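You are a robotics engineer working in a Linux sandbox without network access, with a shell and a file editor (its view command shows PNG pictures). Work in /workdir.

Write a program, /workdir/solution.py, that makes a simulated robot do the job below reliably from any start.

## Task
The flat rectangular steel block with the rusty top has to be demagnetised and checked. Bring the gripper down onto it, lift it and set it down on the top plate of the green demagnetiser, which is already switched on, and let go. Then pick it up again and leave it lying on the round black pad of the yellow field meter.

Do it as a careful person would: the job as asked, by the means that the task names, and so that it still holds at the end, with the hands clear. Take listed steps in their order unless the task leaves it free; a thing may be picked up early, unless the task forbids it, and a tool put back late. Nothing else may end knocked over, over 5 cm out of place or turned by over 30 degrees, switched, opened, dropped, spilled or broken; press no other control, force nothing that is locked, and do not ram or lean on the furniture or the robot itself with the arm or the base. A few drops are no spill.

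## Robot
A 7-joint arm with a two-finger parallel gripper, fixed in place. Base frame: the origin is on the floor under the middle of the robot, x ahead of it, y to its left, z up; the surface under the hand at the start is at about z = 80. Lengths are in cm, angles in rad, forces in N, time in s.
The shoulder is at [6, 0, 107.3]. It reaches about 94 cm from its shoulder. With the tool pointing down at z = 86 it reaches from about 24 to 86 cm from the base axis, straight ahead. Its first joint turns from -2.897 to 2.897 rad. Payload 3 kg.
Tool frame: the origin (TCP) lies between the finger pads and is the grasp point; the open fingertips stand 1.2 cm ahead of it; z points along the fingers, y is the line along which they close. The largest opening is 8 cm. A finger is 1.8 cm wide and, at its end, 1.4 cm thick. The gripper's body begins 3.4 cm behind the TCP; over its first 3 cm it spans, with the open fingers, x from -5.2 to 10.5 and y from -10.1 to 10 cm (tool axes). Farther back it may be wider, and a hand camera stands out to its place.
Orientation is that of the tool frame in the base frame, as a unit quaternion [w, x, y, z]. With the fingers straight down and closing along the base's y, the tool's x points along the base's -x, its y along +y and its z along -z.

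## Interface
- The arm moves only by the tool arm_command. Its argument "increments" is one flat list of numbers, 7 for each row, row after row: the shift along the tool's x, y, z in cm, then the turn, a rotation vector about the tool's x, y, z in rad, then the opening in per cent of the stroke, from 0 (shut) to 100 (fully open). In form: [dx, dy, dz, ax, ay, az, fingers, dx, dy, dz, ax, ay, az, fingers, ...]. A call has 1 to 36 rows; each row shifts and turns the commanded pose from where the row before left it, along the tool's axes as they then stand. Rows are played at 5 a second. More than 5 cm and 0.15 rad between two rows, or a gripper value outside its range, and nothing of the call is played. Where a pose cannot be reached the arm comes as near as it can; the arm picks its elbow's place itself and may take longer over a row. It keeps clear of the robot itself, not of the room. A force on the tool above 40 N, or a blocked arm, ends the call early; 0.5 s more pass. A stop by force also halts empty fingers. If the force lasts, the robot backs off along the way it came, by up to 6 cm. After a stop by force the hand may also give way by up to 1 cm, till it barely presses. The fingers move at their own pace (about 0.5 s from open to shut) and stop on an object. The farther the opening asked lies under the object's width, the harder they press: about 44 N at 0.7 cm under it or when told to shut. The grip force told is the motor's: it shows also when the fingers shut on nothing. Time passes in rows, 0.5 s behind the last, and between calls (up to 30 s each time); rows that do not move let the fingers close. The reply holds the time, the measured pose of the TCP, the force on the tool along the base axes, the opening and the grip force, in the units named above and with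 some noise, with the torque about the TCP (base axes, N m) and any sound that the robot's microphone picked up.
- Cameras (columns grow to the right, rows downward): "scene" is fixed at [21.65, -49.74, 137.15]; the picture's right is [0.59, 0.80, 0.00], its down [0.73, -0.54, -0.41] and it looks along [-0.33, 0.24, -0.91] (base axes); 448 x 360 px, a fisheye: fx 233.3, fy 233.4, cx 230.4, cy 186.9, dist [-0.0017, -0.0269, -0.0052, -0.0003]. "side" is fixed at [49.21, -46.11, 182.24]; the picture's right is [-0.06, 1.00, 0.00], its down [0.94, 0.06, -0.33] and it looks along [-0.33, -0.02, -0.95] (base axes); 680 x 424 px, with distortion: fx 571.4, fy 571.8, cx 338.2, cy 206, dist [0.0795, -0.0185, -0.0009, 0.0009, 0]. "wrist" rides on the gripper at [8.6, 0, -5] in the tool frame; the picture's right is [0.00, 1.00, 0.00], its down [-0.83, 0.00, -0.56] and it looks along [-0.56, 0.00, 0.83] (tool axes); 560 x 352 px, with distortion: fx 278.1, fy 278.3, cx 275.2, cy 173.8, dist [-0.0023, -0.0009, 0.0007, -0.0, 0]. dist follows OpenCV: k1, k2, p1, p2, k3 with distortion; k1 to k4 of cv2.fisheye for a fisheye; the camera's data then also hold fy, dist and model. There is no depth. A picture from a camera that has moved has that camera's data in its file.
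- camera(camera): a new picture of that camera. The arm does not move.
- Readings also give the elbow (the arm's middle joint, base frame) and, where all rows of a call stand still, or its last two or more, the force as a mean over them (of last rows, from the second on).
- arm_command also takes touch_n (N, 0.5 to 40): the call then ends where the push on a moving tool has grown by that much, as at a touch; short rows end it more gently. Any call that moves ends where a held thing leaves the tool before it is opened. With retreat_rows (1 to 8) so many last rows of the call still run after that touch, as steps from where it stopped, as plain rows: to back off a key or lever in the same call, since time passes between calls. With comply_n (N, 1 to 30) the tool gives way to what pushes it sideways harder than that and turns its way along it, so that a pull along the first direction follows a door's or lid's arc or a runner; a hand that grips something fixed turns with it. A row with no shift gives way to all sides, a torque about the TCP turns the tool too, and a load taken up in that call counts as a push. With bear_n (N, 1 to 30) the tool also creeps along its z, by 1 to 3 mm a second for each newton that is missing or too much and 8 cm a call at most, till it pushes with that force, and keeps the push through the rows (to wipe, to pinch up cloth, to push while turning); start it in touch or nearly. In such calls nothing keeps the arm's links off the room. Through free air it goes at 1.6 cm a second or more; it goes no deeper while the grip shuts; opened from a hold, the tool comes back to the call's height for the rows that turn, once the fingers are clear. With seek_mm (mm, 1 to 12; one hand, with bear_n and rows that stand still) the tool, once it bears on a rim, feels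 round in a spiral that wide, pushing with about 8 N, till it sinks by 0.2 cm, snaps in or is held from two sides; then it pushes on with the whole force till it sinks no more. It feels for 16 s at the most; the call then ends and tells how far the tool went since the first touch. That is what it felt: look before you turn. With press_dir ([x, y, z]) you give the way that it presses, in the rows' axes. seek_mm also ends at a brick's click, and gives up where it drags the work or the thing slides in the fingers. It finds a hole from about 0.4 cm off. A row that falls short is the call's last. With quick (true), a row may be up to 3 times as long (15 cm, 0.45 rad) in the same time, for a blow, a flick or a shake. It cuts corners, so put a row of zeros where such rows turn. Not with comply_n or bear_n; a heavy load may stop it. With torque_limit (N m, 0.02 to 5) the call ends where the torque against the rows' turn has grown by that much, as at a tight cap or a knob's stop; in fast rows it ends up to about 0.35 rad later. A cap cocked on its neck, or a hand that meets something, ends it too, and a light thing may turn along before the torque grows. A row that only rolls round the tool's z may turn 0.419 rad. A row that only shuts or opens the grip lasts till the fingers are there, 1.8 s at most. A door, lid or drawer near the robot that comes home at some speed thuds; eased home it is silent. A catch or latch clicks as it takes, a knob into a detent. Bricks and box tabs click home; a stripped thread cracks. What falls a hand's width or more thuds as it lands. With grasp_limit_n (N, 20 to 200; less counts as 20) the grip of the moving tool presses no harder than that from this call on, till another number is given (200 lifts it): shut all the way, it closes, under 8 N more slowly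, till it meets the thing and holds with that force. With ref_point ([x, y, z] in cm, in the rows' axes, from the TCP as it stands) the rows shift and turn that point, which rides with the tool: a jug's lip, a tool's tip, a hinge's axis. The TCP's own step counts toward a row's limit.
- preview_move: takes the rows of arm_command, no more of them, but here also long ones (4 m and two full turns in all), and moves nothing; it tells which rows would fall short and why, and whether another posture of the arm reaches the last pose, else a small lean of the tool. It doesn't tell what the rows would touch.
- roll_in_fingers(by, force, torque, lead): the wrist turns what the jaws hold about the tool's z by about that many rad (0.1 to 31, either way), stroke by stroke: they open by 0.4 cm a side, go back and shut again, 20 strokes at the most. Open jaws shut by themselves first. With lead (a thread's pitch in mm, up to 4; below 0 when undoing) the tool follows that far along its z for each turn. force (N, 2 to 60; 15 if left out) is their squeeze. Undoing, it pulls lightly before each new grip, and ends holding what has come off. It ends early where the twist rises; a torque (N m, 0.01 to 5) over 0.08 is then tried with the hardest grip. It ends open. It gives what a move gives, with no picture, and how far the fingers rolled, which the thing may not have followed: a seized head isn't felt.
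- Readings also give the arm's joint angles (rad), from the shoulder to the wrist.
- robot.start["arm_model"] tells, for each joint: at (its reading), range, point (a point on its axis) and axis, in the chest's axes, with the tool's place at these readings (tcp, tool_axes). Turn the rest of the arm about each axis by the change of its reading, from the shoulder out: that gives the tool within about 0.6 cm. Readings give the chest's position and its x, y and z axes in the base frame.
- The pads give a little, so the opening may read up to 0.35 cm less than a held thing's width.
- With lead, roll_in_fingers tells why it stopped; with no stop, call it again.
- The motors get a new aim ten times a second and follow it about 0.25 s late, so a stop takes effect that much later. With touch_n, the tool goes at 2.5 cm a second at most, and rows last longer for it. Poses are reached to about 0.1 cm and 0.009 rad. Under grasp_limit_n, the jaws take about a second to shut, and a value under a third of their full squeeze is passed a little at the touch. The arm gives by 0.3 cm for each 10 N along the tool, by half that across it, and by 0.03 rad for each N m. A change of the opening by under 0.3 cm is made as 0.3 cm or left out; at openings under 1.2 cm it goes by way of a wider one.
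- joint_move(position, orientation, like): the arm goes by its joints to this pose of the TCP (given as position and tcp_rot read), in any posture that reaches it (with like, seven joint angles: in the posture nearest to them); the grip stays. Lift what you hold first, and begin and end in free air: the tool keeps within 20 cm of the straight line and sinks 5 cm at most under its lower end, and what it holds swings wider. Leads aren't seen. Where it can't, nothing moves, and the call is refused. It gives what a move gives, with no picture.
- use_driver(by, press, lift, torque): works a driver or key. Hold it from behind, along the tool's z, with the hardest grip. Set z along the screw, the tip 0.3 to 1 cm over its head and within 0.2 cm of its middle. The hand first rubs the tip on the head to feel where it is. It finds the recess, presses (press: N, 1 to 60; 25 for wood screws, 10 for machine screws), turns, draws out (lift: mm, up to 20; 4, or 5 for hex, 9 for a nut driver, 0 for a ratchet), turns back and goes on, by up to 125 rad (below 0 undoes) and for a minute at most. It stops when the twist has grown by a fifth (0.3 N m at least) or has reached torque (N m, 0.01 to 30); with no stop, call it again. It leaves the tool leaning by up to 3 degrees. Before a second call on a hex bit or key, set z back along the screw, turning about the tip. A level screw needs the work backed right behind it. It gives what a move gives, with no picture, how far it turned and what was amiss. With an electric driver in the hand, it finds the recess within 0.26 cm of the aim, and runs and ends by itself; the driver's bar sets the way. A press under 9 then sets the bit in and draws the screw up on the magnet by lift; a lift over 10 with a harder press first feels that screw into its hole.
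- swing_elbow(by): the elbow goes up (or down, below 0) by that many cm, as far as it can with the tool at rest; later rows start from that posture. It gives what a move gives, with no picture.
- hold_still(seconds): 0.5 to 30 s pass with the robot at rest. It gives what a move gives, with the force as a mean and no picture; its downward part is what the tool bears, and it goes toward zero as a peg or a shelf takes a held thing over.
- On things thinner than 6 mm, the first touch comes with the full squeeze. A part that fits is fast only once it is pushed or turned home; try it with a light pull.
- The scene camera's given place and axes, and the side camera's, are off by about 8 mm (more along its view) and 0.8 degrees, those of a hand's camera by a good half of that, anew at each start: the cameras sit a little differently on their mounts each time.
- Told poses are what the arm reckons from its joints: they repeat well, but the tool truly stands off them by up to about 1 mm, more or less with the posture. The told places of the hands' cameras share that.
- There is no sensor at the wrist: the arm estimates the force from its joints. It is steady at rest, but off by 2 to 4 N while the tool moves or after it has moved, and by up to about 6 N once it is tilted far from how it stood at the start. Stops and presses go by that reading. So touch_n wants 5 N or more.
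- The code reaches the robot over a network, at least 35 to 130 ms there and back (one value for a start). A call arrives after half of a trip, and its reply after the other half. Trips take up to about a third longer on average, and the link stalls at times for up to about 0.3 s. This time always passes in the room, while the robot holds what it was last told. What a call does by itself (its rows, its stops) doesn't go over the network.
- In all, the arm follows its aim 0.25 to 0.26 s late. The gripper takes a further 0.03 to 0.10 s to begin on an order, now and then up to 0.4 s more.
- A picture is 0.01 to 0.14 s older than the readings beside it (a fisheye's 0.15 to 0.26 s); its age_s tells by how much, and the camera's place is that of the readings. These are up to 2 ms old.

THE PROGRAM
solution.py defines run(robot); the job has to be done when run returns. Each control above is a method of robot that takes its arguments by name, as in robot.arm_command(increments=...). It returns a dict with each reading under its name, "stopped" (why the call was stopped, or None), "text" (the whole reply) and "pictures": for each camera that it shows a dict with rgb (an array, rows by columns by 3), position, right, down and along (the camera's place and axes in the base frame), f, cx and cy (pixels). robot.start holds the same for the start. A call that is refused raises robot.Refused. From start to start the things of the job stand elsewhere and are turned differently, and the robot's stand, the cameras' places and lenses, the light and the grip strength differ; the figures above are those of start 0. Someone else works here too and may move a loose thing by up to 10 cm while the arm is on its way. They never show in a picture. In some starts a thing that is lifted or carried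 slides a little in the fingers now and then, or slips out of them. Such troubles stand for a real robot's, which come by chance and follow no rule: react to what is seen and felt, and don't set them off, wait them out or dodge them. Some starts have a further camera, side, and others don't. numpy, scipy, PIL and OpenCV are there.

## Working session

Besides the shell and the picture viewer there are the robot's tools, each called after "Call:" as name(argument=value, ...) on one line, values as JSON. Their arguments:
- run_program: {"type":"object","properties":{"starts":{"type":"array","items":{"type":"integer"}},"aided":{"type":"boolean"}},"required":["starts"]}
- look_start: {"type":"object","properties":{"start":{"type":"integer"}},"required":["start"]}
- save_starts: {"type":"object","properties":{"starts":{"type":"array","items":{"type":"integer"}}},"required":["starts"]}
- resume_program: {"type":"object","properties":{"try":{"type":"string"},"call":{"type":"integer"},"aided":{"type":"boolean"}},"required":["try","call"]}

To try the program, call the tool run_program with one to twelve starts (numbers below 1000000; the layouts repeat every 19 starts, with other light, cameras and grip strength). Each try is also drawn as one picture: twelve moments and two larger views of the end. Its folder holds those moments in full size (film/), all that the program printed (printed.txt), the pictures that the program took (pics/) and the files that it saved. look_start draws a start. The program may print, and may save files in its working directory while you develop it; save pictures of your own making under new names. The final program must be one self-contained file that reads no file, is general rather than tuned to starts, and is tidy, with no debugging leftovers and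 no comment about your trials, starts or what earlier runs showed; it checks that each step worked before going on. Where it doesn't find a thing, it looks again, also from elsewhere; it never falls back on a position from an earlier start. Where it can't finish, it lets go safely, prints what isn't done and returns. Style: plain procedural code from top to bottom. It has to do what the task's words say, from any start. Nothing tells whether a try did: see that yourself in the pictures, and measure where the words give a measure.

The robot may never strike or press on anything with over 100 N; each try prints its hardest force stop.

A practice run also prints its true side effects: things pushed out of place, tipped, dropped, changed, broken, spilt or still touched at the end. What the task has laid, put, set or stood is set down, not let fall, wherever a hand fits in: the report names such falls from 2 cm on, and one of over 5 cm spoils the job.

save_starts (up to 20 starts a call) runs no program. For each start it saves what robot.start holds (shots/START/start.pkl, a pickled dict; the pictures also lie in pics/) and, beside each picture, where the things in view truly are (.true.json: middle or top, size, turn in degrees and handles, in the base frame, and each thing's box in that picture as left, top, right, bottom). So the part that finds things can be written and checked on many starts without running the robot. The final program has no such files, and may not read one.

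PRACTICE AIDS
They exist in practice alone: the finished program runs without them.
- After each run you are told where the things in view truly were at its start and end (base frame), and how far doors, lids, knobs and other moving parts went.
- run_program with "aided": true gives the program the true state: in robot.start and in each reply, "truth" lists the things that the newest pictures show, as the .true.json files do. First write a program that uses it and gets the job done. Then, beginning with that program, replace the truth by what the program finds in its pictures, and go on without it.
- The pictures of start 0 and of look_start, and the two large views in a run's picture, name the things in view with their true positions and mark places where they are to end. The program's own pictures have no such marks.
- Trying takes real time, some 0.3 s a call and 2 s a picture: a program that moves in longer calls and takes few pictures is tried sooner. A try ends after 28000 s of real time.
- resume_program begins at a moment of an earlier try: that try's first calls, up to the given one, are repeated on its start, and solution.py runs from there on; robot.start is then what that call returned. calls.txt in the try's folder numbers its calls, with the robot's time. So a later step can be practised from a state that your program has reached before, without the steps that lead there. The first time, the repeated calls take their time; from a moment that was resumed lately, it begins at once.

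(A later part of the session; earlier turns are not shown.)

```bash
cd /workdir && ls && ls dev runs && cat dev/vision.py
```

```text
dev
pics
runs
shots
solution.py
start0
dev:
a.png
cal.pkl
collect.py
data.py
m0.png
m1.png
m2.png
m3.png
m4.png
m5.png
mont.py
pm.py
probe1.py
t_blk.py
t_pad.py
t_plate.py
t_rad.py
t_size.py
truth.py
v1.py
vision.py

runs:
002_start3
003_start10
003_start3
003_start4
003_start5
004_start5
005_start19
005_start20
005_start21
005_start22
005_start25
005_start27
005_start31
005_start32
005_start34
005_start36
import cv2
import numpy as np
from scipy import ndimage
from scipy.optimize import least_squares
from scipy.spatial.transform import Rotation

BENCH_Z = 80.0
BLOCK = np.array([10.0, 6.0, 3.5])
PLATE_Z = BENCH_Z + 8.5
STRIP = np.array([13.8, 6.0])
PAD_Z = BENCH_Z + 4.2
PAD_RADIUS = 4.64
UP = np.array([0.0, 0.0, 1.0])


def heading(yaw):
    return np.array([np.cos(yaw), np.sin(yaw), 0.0])


def wrap(angle, period=2 * np.pi):
    return (angle + period / 2) % period - period / 2


def make_view(picture, shift):
    """A wrist picture, freed of distortion and colour cast, with its camera moved by shift."""
    K = np.array([[picture["f"], 0, picture["cx"]], [0, picture.get("fy", picture["f"]), picture["cy"]], [0, 0, 1]])
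    rgb = cv2.undistort(np.ascontiguousarray(picture["rgb"]), K, np.array(picture.get("dist", np.zeros(5)), float))
    rgb = cv2.GaussianBlur(rgb.astype(np.float32), (0, 0), 0.8) + 1
    top = rgb.max(axis=2)
    grey = (rgb.min(axis=2) > 0.75 * top) & (top > 50) & (top < 245)
    if grey.sum() > 1000:
        cast = np.median(rgb[grey] / rgb[grey].mean(axis=1, keepdims=True), axis=0)
        rgb = rgb / cast.astype(np.float32)
    axes = np.array([picture["right"], picture["down"], picture["along"]], float)
    tone = np.log(rgb + 20)
    slopes = [cv2.Sobel(tone, cv2.CV_32F, dx, 1 - dx) / 8 for dx in (1, 0)]
    return {"rgb": rgb, "slopes": slopes, "matrix": K @ axes, "eye": np.array(picture["position"], float) + shift}


def project(view, points):
    h = (points - view["eye"]) @ view["matrix"].T
    return h[..., :2] / np.maximum(h[..., 2:], 1e-3)


def on_plane(view, pixels, z):
    rays = np.concatenate([pixels, np.ones(pixels.shape[:-1] + (1,))], axis=-1) @ np.linalg.inv(view["matrix"]).T
    return view["eye"] + rays * (z - view["eye"][2]) / np.minimum(rays[..., 2:], -1e-3)


def sample(image, pixels):
    """The image at pixels (rows by columns by 2); zero outside it."""
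    return cv2.remap(image, np.clip(pixels, -9, 9999).astype(np.float32), None, cv2.INTER_LINEAR)


def hsv(rgb):
    h, s, v = cv2.split(cv2.cvtColor(rgb, cv2.COLOR_RGB2HSV))
    return (h + 60) % 360 - 60, s, v


def blobs(view, mask, z, least=30):
    """The mask's connected parts as (pixel count, pixels, smallest rectangle round them at height z)."""
    count, labels, stats, _ = cv2.connectedComponentsWithStats(mask.astype(np.uint8))
    found = []
    for i in range(1, count):
        if stats[i, cv2.CC_STAT_AREA] >= least:
            part = labels == i
            outline = max(cv2.findContours(part.astype(np.uint8), cv2.RETR_EXTERNAL, cv2.CHAIN_APPROX_NONE)[0], key=len)
            points = on_plane(view, outline[:, 0].astype(float), z)[:, :2]
            (x, y), (a, b), turn = cv2.minAreaRect(points.astype(np.float32))
            found.append({"mask": part, "outline": points, "centre": np.array([x, y, z]),
                          "size": np.array([max(a, b), min(a, b)]), "yaw": np.radians(turn if a >= b else turn + 90)})
    return found


def share(view, mask, points):
    """The share of the visible points that fall on the mask."""
    pixels = project(view, points)[None]
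    seen = sample(np.ones(mask.shape, np.float32), pixels).sum()
    return sample(mask.astype(np.float32), pixels).sum() / max(seen, 0.25 * len(points))


def circle(centre, radius, n=60):
    turns = np.linspace(0, 2 * np.pi, n, endpoint=False)
    return centre + radius * np.stack([np.cos(turns), np.sin(turns), 0 * turns], axis=1)


def find_pad(view):
    """The black disc in the yellow case: its centre, its apparent radius and how much of its rim shows."""
    h, s, v = hsv(view["rgb"])
    yellow = (h > 36) & (h < 62) & (s > 0.5) & (v > 60)
    yellowness = view["rgb"][..., :2].mean(axis=2) - view["rgb"][..., 2]
    best = None
    for case in blobs(view, yellow, PAD_Z, 200):
        dark = (v < 0.6 * np.median(v[case["mask"]])) & (s < 0.45)
        hull = cv2.convexHull(cv2.findNonZero(case["mask"].astype(np.uint8)))
        inside = cv2.fillConvexPoly(np.zeros(dark.shape, np.uint8), hull, 1) > 0
        for disc in blobs(view, dark & inside, PAD_Z, 100):
            if not 1.2 < disc["size"][0] / PAD_RADIUS < 2.4:
                continue
            level = 0.5 * np.median(yellowness[case["mask"]])
            grown = ndimage.binary_dilation(disc["mask"], iterations=3)
            rim = rim_points(yellowness, level, grown)
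            if len(rim) < 40:
                continue
            rim = on_plane(view, rim, PAD_Z)[:, :2]
            fit = least_squares(lambda p: np.linalg.norm(rim - p[:2], axis=1) - p[2],
                                [*disc["centre"][:2], PAD_RADIUS], loss="cauchy", f_scale=0.1)
            good = rim[np.abs(fit.fun) < 0.2] - fit.x[:2]
            cover = len(np.unique(np.floor(np.arctan2(good[:, 1], good[:, 0]) * 18 / np.pi))) / 36
            if abs(fit.x[2] / PAD_RADIUS - 1) < 0.15 and cover > 0.35 and (best is None or cover > best["cover"]):
                best = {"centre": np.array([*fit.x[:2], PAD_Z]), "radius": fit.x[2], "cover": cover, "yaw": case["yaw"]}
    return best


def rim_points(image, level, region):
    """Where the image crosses the level inside the region, to a fraction of a pixel."""
    points = []
    for dx, dy in ((1, 0), (0, 1)):
        a, b = image[:image.shape[0] - dy, :image.shape[1] - dx] - level, image[dy:, dx:] - level
        rows, cols = np.nonzero((a * b < 0) & region[dy:, dx:])
        part = a[rows, cols] / (a[rows, cols] - b[rows, cols])
        points.append(np.stack([cols + dx * part, rows + dy * part], axis=1))
    return np.concatenate(points)


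def find_plate(view):
    """The top plate, told by the brown strip across its middle and the green case in front of it."""
    h, s, v = hsv(view["rgb"])
    green = (h > 120) & (h < 185) & (s > 0.25)
    brown = ndimage.binary_opening((h > 25) & (h < 60) & (s > 0.5) & (v > 25), iterations=2)
    steel = s < 0.3
    for strip in blobs(view, brown, PLATE_Z, 100):
        if np.any(np.abs(strip["size"] / STRIP - 1) > 0.25):
            continue
        centre, yaw = strip["centre"], strip["yaw"]
        if heading(yaw) @ centre < 0:
            yaw += np.pi
        out, across = heading(yaw), heading(yaw + np.pi / 2)
        steps = np.linspace(-1, 1, 20)[:, None]
        flanks = np.concatenate([centre + 5 * steps * out + side * 5.5 * across for side in (-1, 1)])
        front = np.concatenate([centre - 7.6 * out + 8 * steps * across - drop * UP for drop in (0.5, 1.5, 6)])
        if share(view, steel, flanks) > 0.6 and share(view, green, front) > 0.25:
            return {"centre": centre, "yaw": wrap(yaw), "size": strip["size"]}
    return None


def top_view(view, z, step=0.25, half=70.0):
    """The picture laid onto the level plane at z: the plane's points and their colours."""
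    span = np.arange(-half, half, step)
    xs, ys = np.meshgrid(view["eye"][0] + span, view["eye"][1] + span)
    points = np.stack([xs, ys, np.full_like(xs, z)], axis=-1)
    return points, sample(view["rgb"], project(view, points))


def rust_mask(rgb):
    h, s, v = hsv(rgb)
    return (h > -5) & (h < 21) & (s > 0.14) & (s < 0.55) & (v > 30)


def rust_patches(view, z):
    """Mottled rust patches of about the block's size at height z, as (centre, yaw, size)."""
    points, rgb = top_view(view, z)
    rust = rust_mask(rgb)
    joined = cv2.morphologyEx(rust.astype(np.uint8), cv2.MORPH_CLOSE, cv2.getStructuringElement(cv2.MORPH_ELLIPSE, (7, 7)))
    joined = cv2.morphologyEx(joined, cv2.MORPH_OPEN, np.ones((3, 3), np.uint8))
    count, labels, stats, _ = cv2.connectedComponentsWithStats(joined)
    patches = []
    for i in np.nonzero((stats[:, cv2.CC_STAT_AREA] > 150) & (stats[:, cv2.CC_STAT_AREA] < 1600))[0]:
        part = labels == i
        (x, y), (a, b), turn = cv2.minAreaRect(points[part][:, :2].astype(np.float32))
        h, s, v = hsv(rgb[part & rust][None])
        patches.append(dict(centre=np.array([x, y, z]), yaw=np.radians(turn if a >= b else turn + 90), size=np.array([max(a, b), min(a, b)]),
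                            fill=(part & rust).sum() / 16 / (a * b), hue=np.median(h), sat=np.median(s), val=np.median(v)))
    return patches


def box_edges(view, centre, axes, size, n=12):
    """Points along the box's edges that face the camera, in the box's own axes (edges by n by 3)."""
    eye = (view["eye"] - centre) @ axes
    edges = []
    for along in range(3):
        a, b = (along + 1) % 3, (along + 2) % 3
        for sa in (-1, 1):
            for sb in (-1, 1):
                if sa * eye[a] > size[a] / 2 + 0.5 or sb * eye[b] > size[b] / 2 + 0.5:
                    points = np.zeros((n, 3))
                    points[:, along] = np.linspace(-0.45, 0.45, n) * size[along]
                    points[:, a], points[:, b] = sa * size[a] / 2, sb * size[b] / 2
                    edges.append(points)
    return np.array(edges)


def edge_strengths(view, edges, centres, axes):
    """For each of many poses, how clearly each half of each edge shows in the picture."""
    poses, (count, n, _) = len(centres), edges.shape
    pixels = project(view, centres[:, None] + edges.reshape(-1, 3) @ axes.transpose(0, 2, 1))
    gx, gy = (sample(slope, pixels).reshape(poses, count, 2, n // 2, 3).mean(axis=3) for slope in view["slopes"])
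    pixels = pixels.reshape(poses, count, n, 2)
    line = pixels[:, :, -1] - pixels[:, :, 0]
    length = np.linalg.norm(line, axis=-1) + 1e-6
    line = (line / length[..., None])[:, :, None, None]
    return np.linalg.norm(gx * line[..., 1] - gy * line[..., 0], axis=-1), length


def fit_block(views, centre, axes, spread, rounds=9):
    """The block's pose near a guess, from its edges; spread says how far it may shift and turn in its own axes."""
    random = np.random.default_rng(0)
    edges = [box_edges(view, centre, axes, BLOCK - 0.1) for view in views]
    spread = np.array(spread, float)
    best, width = np.zeros((1, 6)), 1.0
    for _ in range(rounds):
        moves = np.concatenate([best, best[random.integers(len(best), size=700)] + width * spread * random.normal(size=(700, 6))])
        centres = centre + moves[:, :3] @ axes.T
        turned = axes @ Rotation.from_rotvec(moves[:, 3:]).as_matrix()
        scores, shown = 0.0, []
        for view, points in zip(views, edges):
            strength, length = edge_strengths(view, points, centres, turned)
            weight = np.sqrt(length.mean(axis=0))
            scores = scores + np.sqrt(np.minimum(strength, 0.2)).mean(axis=2) @ weight / weight.sum() / len(views)
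            shown.append((strength > 0.02).mean(axis=2) @ weight / weight.sum())
        order = np.argsort(-scores)[:25]
        best, width = moves[order], width * 0.68
    i = order[0]
    return {"centre": centres[i], "axes": turned[i], "score": scores[i], "shown": np.mean(shown, axis=0)[i]}
```

```bash
cd /workdir && cat dev/collect.py && cat dev/data.py dev/truth.py dev/t_pad.py dev/t_plate.py dev/t_blk.py dev/pm.py
```

```text
import numpy as np
from scipy.spatial.transform import Rotation as Rot

def rot(q): return Rot.from_quat([q[1],q[2],q[3],q[0]])
def tool(yaw,lean=0.0): return Rot.from_euler('z',yaw)*Rot.from_euler('y',np.pi-lean)
LOG=[]
DATA=[]
def log(*a): LOG.append(' '.join(str(x) for x in a))
def show(tag,r):
    log(tag,r['time_s'],r['position'],'F',r.get('mean force',r['force']),'T',r['wrist_torque'],r['finger_gap'],r['finger_force'],r['joint angles'],r['stopped'] or '',r.get('sound',''))
def move(robot,r,p,R,g,step=4.0,**kw):
    p0=np.array(r['position']);R0=rot(r['tcp_rot'])
    w=(R0.inv()*R).as_rotvec();d=np.array(p)-p0
    n=int(min(36,max(2,np.ceil(1.5*max(np.linalg.norm(d)/step,np.linalg.norm(w)/0.12)))))
    s=np.linspace(0,1,n+1)
    if 'touch_n' not in kw: s=s*s*(3-2*s)
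    rows=[]
    for i in range(n):
        Ri=R0*Rot.from_rotvec(w*s[i])
        rows+=list(Ri.inv().apply(d*(s[i+1]-s[i])))+list(w*(s[i+1]-s[i]))+[g]
    r=robot.arm_command(increments=[float(x) for x in rows],**kw)
    show('move to %s'%np.round(p,2),r);return r

import pickle
def things(r): return {t['name']:t for t in (r['truth']['things'] if isinstance(r['truth'],dict) else r['truth'])}
def shot(robot,T,tag,r):
    q=robot.camera(camera='wrist');t=things(q);T.update(t)
    DATA.append(dict(tag=tag,pic=q['pictures']['wrist'],truth=t,position=r['position'],tcp_rot=r['tcp_rot']))
    b=T['flat steel block'];log('   ',tag,'block',b['centre'],b['yaw'],b['tilt'],'pad',T['field meter pad']['top'])
def gy(b):
    bc=np.array(b['centre']);az=np.arctan2(bc[1],bc[0]-6)
    return bc,az+(np.radians(b['yaw'])-az+np.pi/2)%np.pi-np.pi/2
def run(robot):
    try: work(robot)
    finally:
        pickle.dump(DATA,open('data.pkl','wb'));open('log.txt','w').write('\n'.join(LOG))
def work(robot):
    r=robot.start;T=things(r)
    d=T['demagnetiser plate'];dy=np.radians(d['yaw']+90);u=np.array([np.cos(dy),np.sin(dy),0]);dt=np.array(d['top'])
    for a in (0.7,0):
        r=move(robot,r,[6+32*np.cos(dy+a),32*np.sin(dy+a),112],tool(dy+a),100,step=4.9);shot(robot,T,'ring',r)
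    for a in (-0.9,0.9,0):
        r=move(robot,r,np.array(T['field meter pad']['top'])+[0,0,12],tool(dy+a),100,step=4.9);shot(robot,T,'cal',r)
    lean=np.radians(9 if np.hypot(dt[0]-6,dt[1])>79 else 0)
    r=move(robot,r,dt-8*u+[0,0,8],tool(dy,0.16),100,step=4.9);shot(robot,T,'plate',r)
    r=move(robot,r,dt-22*u+[0,0,8],tool(dy,0.16),100,step=4.9)
    for goal in ('demagnetiser plate','field meter pad'):
      for k in range(3):
        bc,yaw=gy(T['flat steel block'])
        if bc[2]<88:
            r=move(robot,r,bc+[0,0,18],tool(yaw,0),100,step=4.9);shot(robot,T,'high',r)
        for j in range(3):
            bc,yaw=gy(T['flat steel block'])
            r=move(robot,r,bc+[0,0,7],tool(yaw,lean),100);shot(robot,T,'hover',r)
            if np.linalg.norm(bc-T['flat steel block']['centre'])<0.3: break
            print('moved',bc,T['flat steel block']['centre'])
        g=bc+[0,0,0.3]
        r=move(robot,r,g,tool(yaw,lean),100,step=0.7,touch_n=8);shot(robot,T,'around',r)
        r=robot.arm_command(increments=[0,0,0,0,0,0,0]*3);show('shut',r)
        def lost(r):
            if r['finger_gap']>5: return False
            p=np.array(r['position'])
            q=robot.arm_command(increments=[0,0,0,0,0,0,100]*3);shot(robot,T,'lost',q)
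            b=T['flat steel block'];print('LOST from',bc,'at',p,'->',b['centre'],b['tilt']);return True
        r=move(robot,r,[bc[0],bc[1],93],tool(yaw,lean),0,step=1.5)
        if lost(r): continue
        shot(robot,T,'held',r)
        r=move(robot,r,dt-20*u+[0,0,4.5],tool(dy,lean),0,step=3)
        if lost(r): continue
        if goal=='field meter pad':
            r=move(robot,r,np.array(T[goal]['top'])+[0,0,10],tool(dy,lean),0,step=3)
            if lost(r): continue
            shot(robot,T,'heldpad',r)
        mt=np.array(T[goal]['top'])
        r=move(robot,r,mt+[0,0,4.5],tool(dy,lean),0,step=3)
        if lost(r): continue
        shot(robot,T,'heldlow',r)
        r=move(robot,r,mt+[0,0,1],tool(dy,lean),0,step=0.25,touch_n=10)
        r=robot.arm_command(increments=[0,0,0,0,0,0,74,0,0,0,0,0,0,80,0,0,0,0,0,0,100]);show('open',r)
        if r['stopped']: print(r['stopped'])
        r=move(robot,r,mt+[0,0,8],tool(dy,lean),100,step=2);shot(robot,T,'placed',r)
        break
import pickle,glob,numpy as np,sys,json
sys.path.insert(0,'/workdir/dev')
from scipy.spatial.transform import Rotation
from truth import things,get
def runs():
    for f in sorted(glob.glob('/workdir/runs/*/data.pkl')):
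        D=pickle.load(open(f,'rb'))
        for d in D:
            q=d['tcp_rot'];d['R']=Rotation.from_quat([q[1],q[2],q[3],q[0]]).as_matrix()
        yield f.split('/')[-2],D
def shots():
    for f in sorted(glob.glob('/workdir/shots/*/start.pkl'),key=lambda s:int(s.split('/')[-2])):
        i=int(f.split('/')[-2]);s=pickle.load(open(f,'rb'))
        seen={t['name']:t for t in json.load(open(f'/workdir/shots/{i}/pics/000_wrist.true.json'))['things']}
        yield i,s['pictures']['wrist'],{t['name']:t for t in things(i)},seen
import json,glob,numpy as np
def things(i):
    th=[]
    for f in glob.glob(f'/workdir/shots/{i}/pics/*.true.json'):
        for t in json.load(open(f))['things']:
            c=t.get('centre',t.get('top'))
            if not any(u['name']==t['name'] and u.get('centre',u.get('top'))==c for u in th): th.append(t)
    return th
def get(th,n): return next((t for t in th if t['name']==n),None)
from data import *
from vision import *
np.set_printoptions(precision=2,suppress=True,linewidth=170)
CAL={}
for name,D in runs():
    A=[];b=[]
    for d in D:
        if d['tag']=='cal':
            v=make_view(d['pic'],0);p=find_pad(v);m=v['eye']+(p['centre']-v['eye'])*PAD_RADIUS/p['radius']
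            A.append(np.hstack([np.eye(3)[:,:2],-d['R']]));b.append(m-[0,0,PAD_Z]);tr=d['truth']['field meter pad']['top']
    A=np.vstack(A);b=np.concatenate(b);x=np.linalg.lstsq(A,b,rcond=None)[0]
    CAL[name]=x[2:]
    print(name,'shift',x[2:],'pad err',x[:2]-tr[:2],'res',np.abs(A@x-b).max().round(2),end=' | ')
    for d in D:
        p=find_pad(make_view(d['pic'],d['R']@x[2:]))
        if d['tag'] in('ring','heldpad') or (p and d['tag']!='cal'): print(d['tag'][:5],None if p is None else '%.1f/%.2f'%(np.linalg.norm(p['centre']-d['truth']['field meter pad']['top']),p['cover']),end=' ')
    print()
pickle.dump(CAL,open('/workdir/dev/cal.pkl','wb'))
for i,pic,T,seen in shots():
    p=find_pad(make_view(pic,0));print(i,None if p is None else '%.1f/%.2f'%(np.linalg.norm(p['centre']-T['field meter pad']['top']),p['cover']),end='; ')
from data import *
from vision import *
np.set_printoptions(precision=1,suppress=True,linewidth=170)
CAL=pickle.load(open('cal.pkl','rb'))
def e(p,T):
    t=T['demagnetiser plate']
    return None if p is None else '%s %.0f %s'%((p['centre']-t['top'])[:2],np.degrees(wrap(p['yaw']-np.radians(t['yaw']+90))),p['size'])
G=[];B=[]
def rust(v,T,tag,name):
    b=T.get('flat steel block');z=b['centre'][2]+1.75 if b else 83.5
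    hit=False
    for p in rust_patches(v,z):
        ok=b is not None and np.linalg.norm(p['centre'][:2]-b['centre'][:2])<3;hit|=ok
        (G if ok else B).append([*p['size'],p['fill'],p['hue'],p['sat'],p['val'],np.linalg.norm(p['centre'][:2]-b['centre'][:2]) if b else 99,np.hypot(*p['centre'][:2])])
    if b and not hit and tag in('hover','high','placed','start'):
        px=project(v,np.array(b['centre']))
        if 30<px[0]<530 and 30<px[1]<320: print('MISS',name,tag,px)
for name,D in runs():
    print(name,end=' ')
    for d in D:
        v=make_view(d['pic'],d['R']@CAL[name]);p=find_plate(v)
        if d['tag'] in('ring','plate'): print(d['tag'],e(p,d['truth']),end=' | ')
        elif p and np.linalg.norm(p['centre']-d['truth']['demagnetiser plate']['top'])>2: print('FAR',d['tag'],e(p,d['truth']),end=' | ')
        if 'held' not in d['tag'] and d['tag']!='around': rust(v,d['truth'],d['tag'],name)
    print()
for i,pic,T,seen in shots():
    v=make_view(pic,0);p=find_plate(v);print(i,'-' if p is None else '%.1f'%np.linalg.norm(p['centre']-T['demagnetiser plate']['top']),end='; ');rust(v,T,'start',i)
np.set_printoptions(precision=2)
G=np.array(G);B=np.array(B);print(len(G),len(B));print(np.percentile(G,[0,3,10,50,90,100],axis=0))
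print(B[(B[:,0]>6)&(B[:,0]<11)&(B[:,1]>3)&(B[:,1]<6.5)])
from data import *
from vision import *
import collections,time
np.set_printoptions(precision=2,suppress=True,linewidth=170)
CAL=pickle.load(open('cal.pkl','rb'));E=collections.defaultdict(list)
for name,D in runs():
    for d in D:
        if 'flat steel block' not in d['truth']: continue
        b=d['truth']['flat steel block'];y=np.radians(b['yaw']);c=np.array(b['centre'])+[0,0,.05]
        if heading(y)@d['R'][:,0]>0: y+=np.pi
        v=make_view(d['pic'],d['R']@CAL[name]);t0=time.time()
        if d['tag'] in('hover','placed','high','ring','lost'):
            P=[p for p in rust_patches(v,c[2]+1.75) if np.linalg.norm(p['centre'][:2]-c[:2])<3]
            if not P: continue
            p=max(P,key=lambda p:p['size'].prod())
            f=fit_block([v],p['centre']-1.75*UP,Rotation.from_euler('z',p['yaw']).as_matrix(),[.6,.35,0,0,0,.06])
        elif d['tag'] in('around','held','heldpad','heldlow'):
            f=fit_block([v],np.array(d['position'])-[0,0,.25],Rotation.from_euler('z',y).as_matrix(),[.5,.4,0,0,0,.04] if d['tag']=='around' else [.4,.1,.4,0,.08,.01])
        else: continue
        e=f['centre']-c;ey=wrap(np.arctan2(f['axes'][1,0],f['axes'][0,0])-y,np.pi)
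        E[d['tag']].append([e@heading(y),e@heading(y+np.pi/2),e[2],np.degrees(ey),np.degrees(np.arccos(f['axes'][2,2])),f['score'],f['shown'],time.time()-t0])
for k,e in E.items(): print(k,len(e),'min',np.min(e,0),'\n      med',np.median(e,0),'\n      max',np.max(e,0))
import sys,glob,cv2,numpy as np,os
fs=[]
for a in sys.argv[2:]:
    fs+=sorted(glob.glob(a+'/pics/*_wrist.png')) if os.path.isdir(a) else [a]
ims=[]
for f in fs:
    im=cv2.imread(f); im=cv2.resize(im,(560,352)); cv2.putText(im,os.path.basename(f)[:3],(5,20),0,0.7,(0,255,0),2); ims.append(im)
while len(ims)%3: ims.append(np.zeros_like(ims[0]))
cv2.imwrite(sys.argv[1],np.vstack([np.hstack(ims[i:i+3]) for i in range(0,len(ims),3)]))
```

```bash
cd /workdir/dev && sed -i "s/elif p and np.linalg/elif p and 'demagnetiser plate' in d['truth'] and np.linalg/; s/    t=T\['demagnetiser plate'\]/    if 'demagnetiser plate' not in T: return '?'\n    t=T['demagnetiser plate']/" t_plate.py && python3 t_plate.py; python3 pm.py a.png ../runs/005_start31; cat ../runs/005_start31/log.txt | cut -c1-200 | tail -30
```

```text
005_start19 ring None | ring [0.  0.5] 0 [14.1  5.9] | plate [-0.1  0.2] 0 [14.5  6.4] | 
005_start20 ring None | ring [-0.6 -0. ] -1 [14.4  5.9] | plate [-0.3 -0. ] 0 [14.3  6.4] | 
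005_start21 ring None | ring [-0.8 -0. ] -1 [14.2  6. ] | plate [-0.5  0. ] -0 [14.1  6.2] | 
005_start22 ring None | ring [-0.8 -0.2] -0 [13.9  6. ] | plate [-0.4 -0.1] -0 [14.2  6.3] | 
005_start25 ring None | ring [-1.7  0. ] 0 [13.7  5.8] | plate [-0.5 -0. ] 1 [13.8  6.3] | 
005_start27 ring None | ring [-1.   0.8] 0 [14.2  5.9] | plate [-0.6  0. ] -0 [14.1  6.4] | 
005_start31 ring None | ring [-1.3 -0.3] -1 [13.1  5.6] | plate [-0.5 -0.1] -0 [13.9  6.4] | 
005_start32 ring None | ring [-0.6  0. ] 0 [12.7  5.9] | plate [-0.4 -0.2] 0 [14.4  6.3] | 
005_start34 ring None | ring [-1.6 -0.3] -1 [12.9  5.8] | plate [-0.6  0.1] -0 [13.9  6.3] | 
005_start36 ring None | ring [-2.2 -0.4] -0 [13.2  5.6] | plate [-0.6 -0. ] -0 [13.9  6.3] | 
0 -; 1 -; 2 2.1; 3 0.3; 4 1.0; 5 0.4; 6 -; 7 0.4; 8 -; 9 0.9; 10 2.1; 11 0.3; 12 -; 13 1.7; 14 1.1; 15 -; 16 1.7; 17 1.2; 18 -; 38 -; 39 -; 40 0.3; 41 -; 42 1.2; 43 1.2; 44 1.2; 45 0.2; 46 -; 47 0.5; 48 1.4; 49 -; 50 -; 51 1.2; 52 0.2; 53 1.1; 54 -; 55 -; 56 1.5; 99 3
[[  4.58   3.5    0.48   7.78   0.2   60.49   0.01  35.23]
 [  5.96   4.25   0.51   8.42   0.21  83.83   0.04  41.57]
 [  7.75   4.44   0.58   9.61   0.22  97.92   0.08  44.72]
 [  8.02   4.69   0.72  11.99   0.23 123.7    0.25  58.9 ]
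 [  8.37   4.84   0.82  12.84   0.25 151.51   0.83  87.58]
 [  8.63   5.01   0.88  13.52   0.26 185.54   2.41  88.25]]
[]
move to [67.5  3.  93. ] 53.2 [67.65, 3.16, 92.85] F [-1.6, -0.3, -15.5] T [0.09, -0.01, -0.16] 6.0 35.2 [-0.068, 0.321, 0.122, 2.08, -0.08, 0.586, 0.103]  
move to [87.5  3.  93. ] 56.6 [87.5, 2.92, 93.11] F [-1.9, 0.7, -17.8] T [-0.16, -0.07, -0.06] 6.0 35.0 [-0.014, 0.974, 0.093, 0.963, -0.091, 1.049, 0.075]  
    heldlow block [87.5, 3.0, 92.9] 180.0 1 pad [41.5, 0.0, 84.2]
move to [87.5  3.  89.5] 61.3 [87.43, 2.89, 90.51] F [-0.4, 1.5, -13.8] T [-0.25, 0.02, -0.08] 6.0 34.9 [-0.012, 1.009, 0.089, 0.967, -0.094, 1.019, 0.066] stopped in row 20: the force on the tool cha
open 63.7 [87.42, 2.89, 90.43] F [-1.28, -0.15, -1.63] T [-0.05, -0.05, -0.08] 8.01 0.0 [-0.016, 1.002, 0.093, 0.984, -0.091, 1.0, 0.063]  
move to [87.5  3.  96.5] 65.3 [87.52, 3.02, 96.51] F [-1.7, 0.9, -2.3] T [-0.05, -0.03, -0.04] 8.01 0.1 [-0.005, 0.953, 0.086, 0.916, -0.093, 1.119, 0.073]  
    placed block [87.3, 3.0, 90.2] -180.0 0 pad [41.5, 0.0, 84.2]
move to [87.3  3.  97.2] 66.4 [87.33, 3.01, 97.17] F [-0.7, -0.1, -1.0] T [0.06, 0.08, -0.01] 8.01 0.1 [-0.012, 0.934, 0.093, 0.934, -0.082, 1.119, 0.07]  
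    hover block [87.3, 3.0, 90.2] -180.0 0 pad [41.5, 0.0, 84.2]
move to [87.3  3.  90.5] 70.1 [87.29, 2.98, 90.5] F [-1.2, -0.1, 0.1] T [0.21, 0.04, -0.05] 8.01 0.2 [-0.012, 0.993, 0.087, 0.998, -0.086, 0.993, 0.072]  
    around block [87.3, 3.0, 90.2] -180.0 0 pad [41.5, 0.0, 84.2]
shut 71.6 [87.29, 2.95, 90.51] F [1.11, -1.24, 0.3] T [0.06, 0.28, -0.14] 6.0 35.3 [-0.012, 0.991, 0.086, 1.002, -0.087, 0.991, 0.073]  
move to [87.3  3.  93. ] 72.8 [87.3, 3.13, 92.98] F [-1.7, 1.0, -17.4] T [-0.03, 0.02, -0.18] 6.0 34.8 [-0.005, 0.972, 0.082, 0.972, -0.089, 1.049, 0.075]  
    held block [87.3, 3.2, 92.7] -180.0 0 pad [41.5, 0.0, 84.2]
move to [67.5  3.  93. ] 75.2 [70.46, 2.92, 93.05] F [-2.3, -0.1, 1.3] T [0.06, -0.19, -0.17] 0.0 24.1 [-0.045, 0.387, 0.094, 1.976, -0.073, 0.616, 0.099] stopped in row 8: the held thing left the too
    lost block [87.3, 3.2, 92.7] -180.0 0 pad [41.5, 0.0, 84.2]
move to [87.3  3.2 99.7] 78.9 [87.28, 3.25, 99.67] F [-2.5, -0.4, -2.0] T [0.04, 0.01, 0.05] 7.99 0.1 [0.0, 0.922, 0.08, 0.894, -0.077, 1.171, 0.07]  
    hover block [87.3, 3.2, 92.7] -180.0 0 pad [41.5, 0.0, 84.2]
move to [87.3  3.2 93. ] 82.6 [87.28, 3.25, 93.03] F [-1.6, 0.6, 1.0] T [0.0, -0.05, -0.07] 7.99 0.2 [-0.002, 0.965, 0.077, 0.984, -0.08, 1.035, 0.066]  
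    around block [87.3, 3.2, 92.7] -180.0 0 pad [41.5, 0.0, 84.2]
shut 84.3 [87.28, 3.25, 93.04] F [-1.54, 0.64, 1.01] T [0.0, -0.04, -0.07] 0.0 26.7 [-0.002, 0.965, 0.077, 0.984, -0.08, 1.035, 0.066]  
move to [87.3  3.2 93. ] 85.3 [87.37, 3.16, 92.93] F [-1.8, 1.4, 1.8] T [-0.07, -0.08, -0.07] 0.0 26.4 [-0.002, 0.97, 0.075, 0.979, -0.079, 1.037, 0.073]  
    lost block [87.3, 3.2, 92.7] -180.0 0 pad [41.5, 0.0, 84.2]
move to [87.3  3.2 99.7] 88.2 [87.27, 3.24, 99.79] F [-1.5, 0.8, 0.2] T [-0.02, -0.22, -0.17] 8.01 0.2 [0.002, 0.918, 0.075, 0.894, -0.073, 1.173, 0.07]  
    hover block [87.3, 3.2, 92.7] -180.0 0 pad [41.5, 0.0, 84.2]
move to [87.3  3.2 93. ] 91.9 [87.27, 3.16, 92.91] F [-1.4, 0.9, 1.6] T [-0.05, 0.13, -0.02] 8.01 0.1 [0.0, 0.965, 0.073, 0.984, -0.077, 1.035, 0.065]  
    around block [87.3, 3.2, 92.7] -180.0 0 pad [41.5, 0.0, 84.2]
shut 93.6 [87.27, 3.16, 92.94] F [-1.41, 0.91, 1.73] T [-0.06, 0.13, -0.02] 0.0 24.6 [0.0, 0.965, 0.073, 0.984, -0.077, 1.035, 0.065]  
move to [87.3  3.2 93. ] 94.7 [87.26, 3.17, 92.94] F [-1.8, 0.7, 1.3] T [-0.03, 0.12, 0.0] 0.0 24.5 [0.002, 0.965, 0.072, 0.984, -0.075, 1.035, 0.073]  
    lost block [87.3, 3.2, 92.7] -180.0 0 pad [41.5, 0.0, 84.2]
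```

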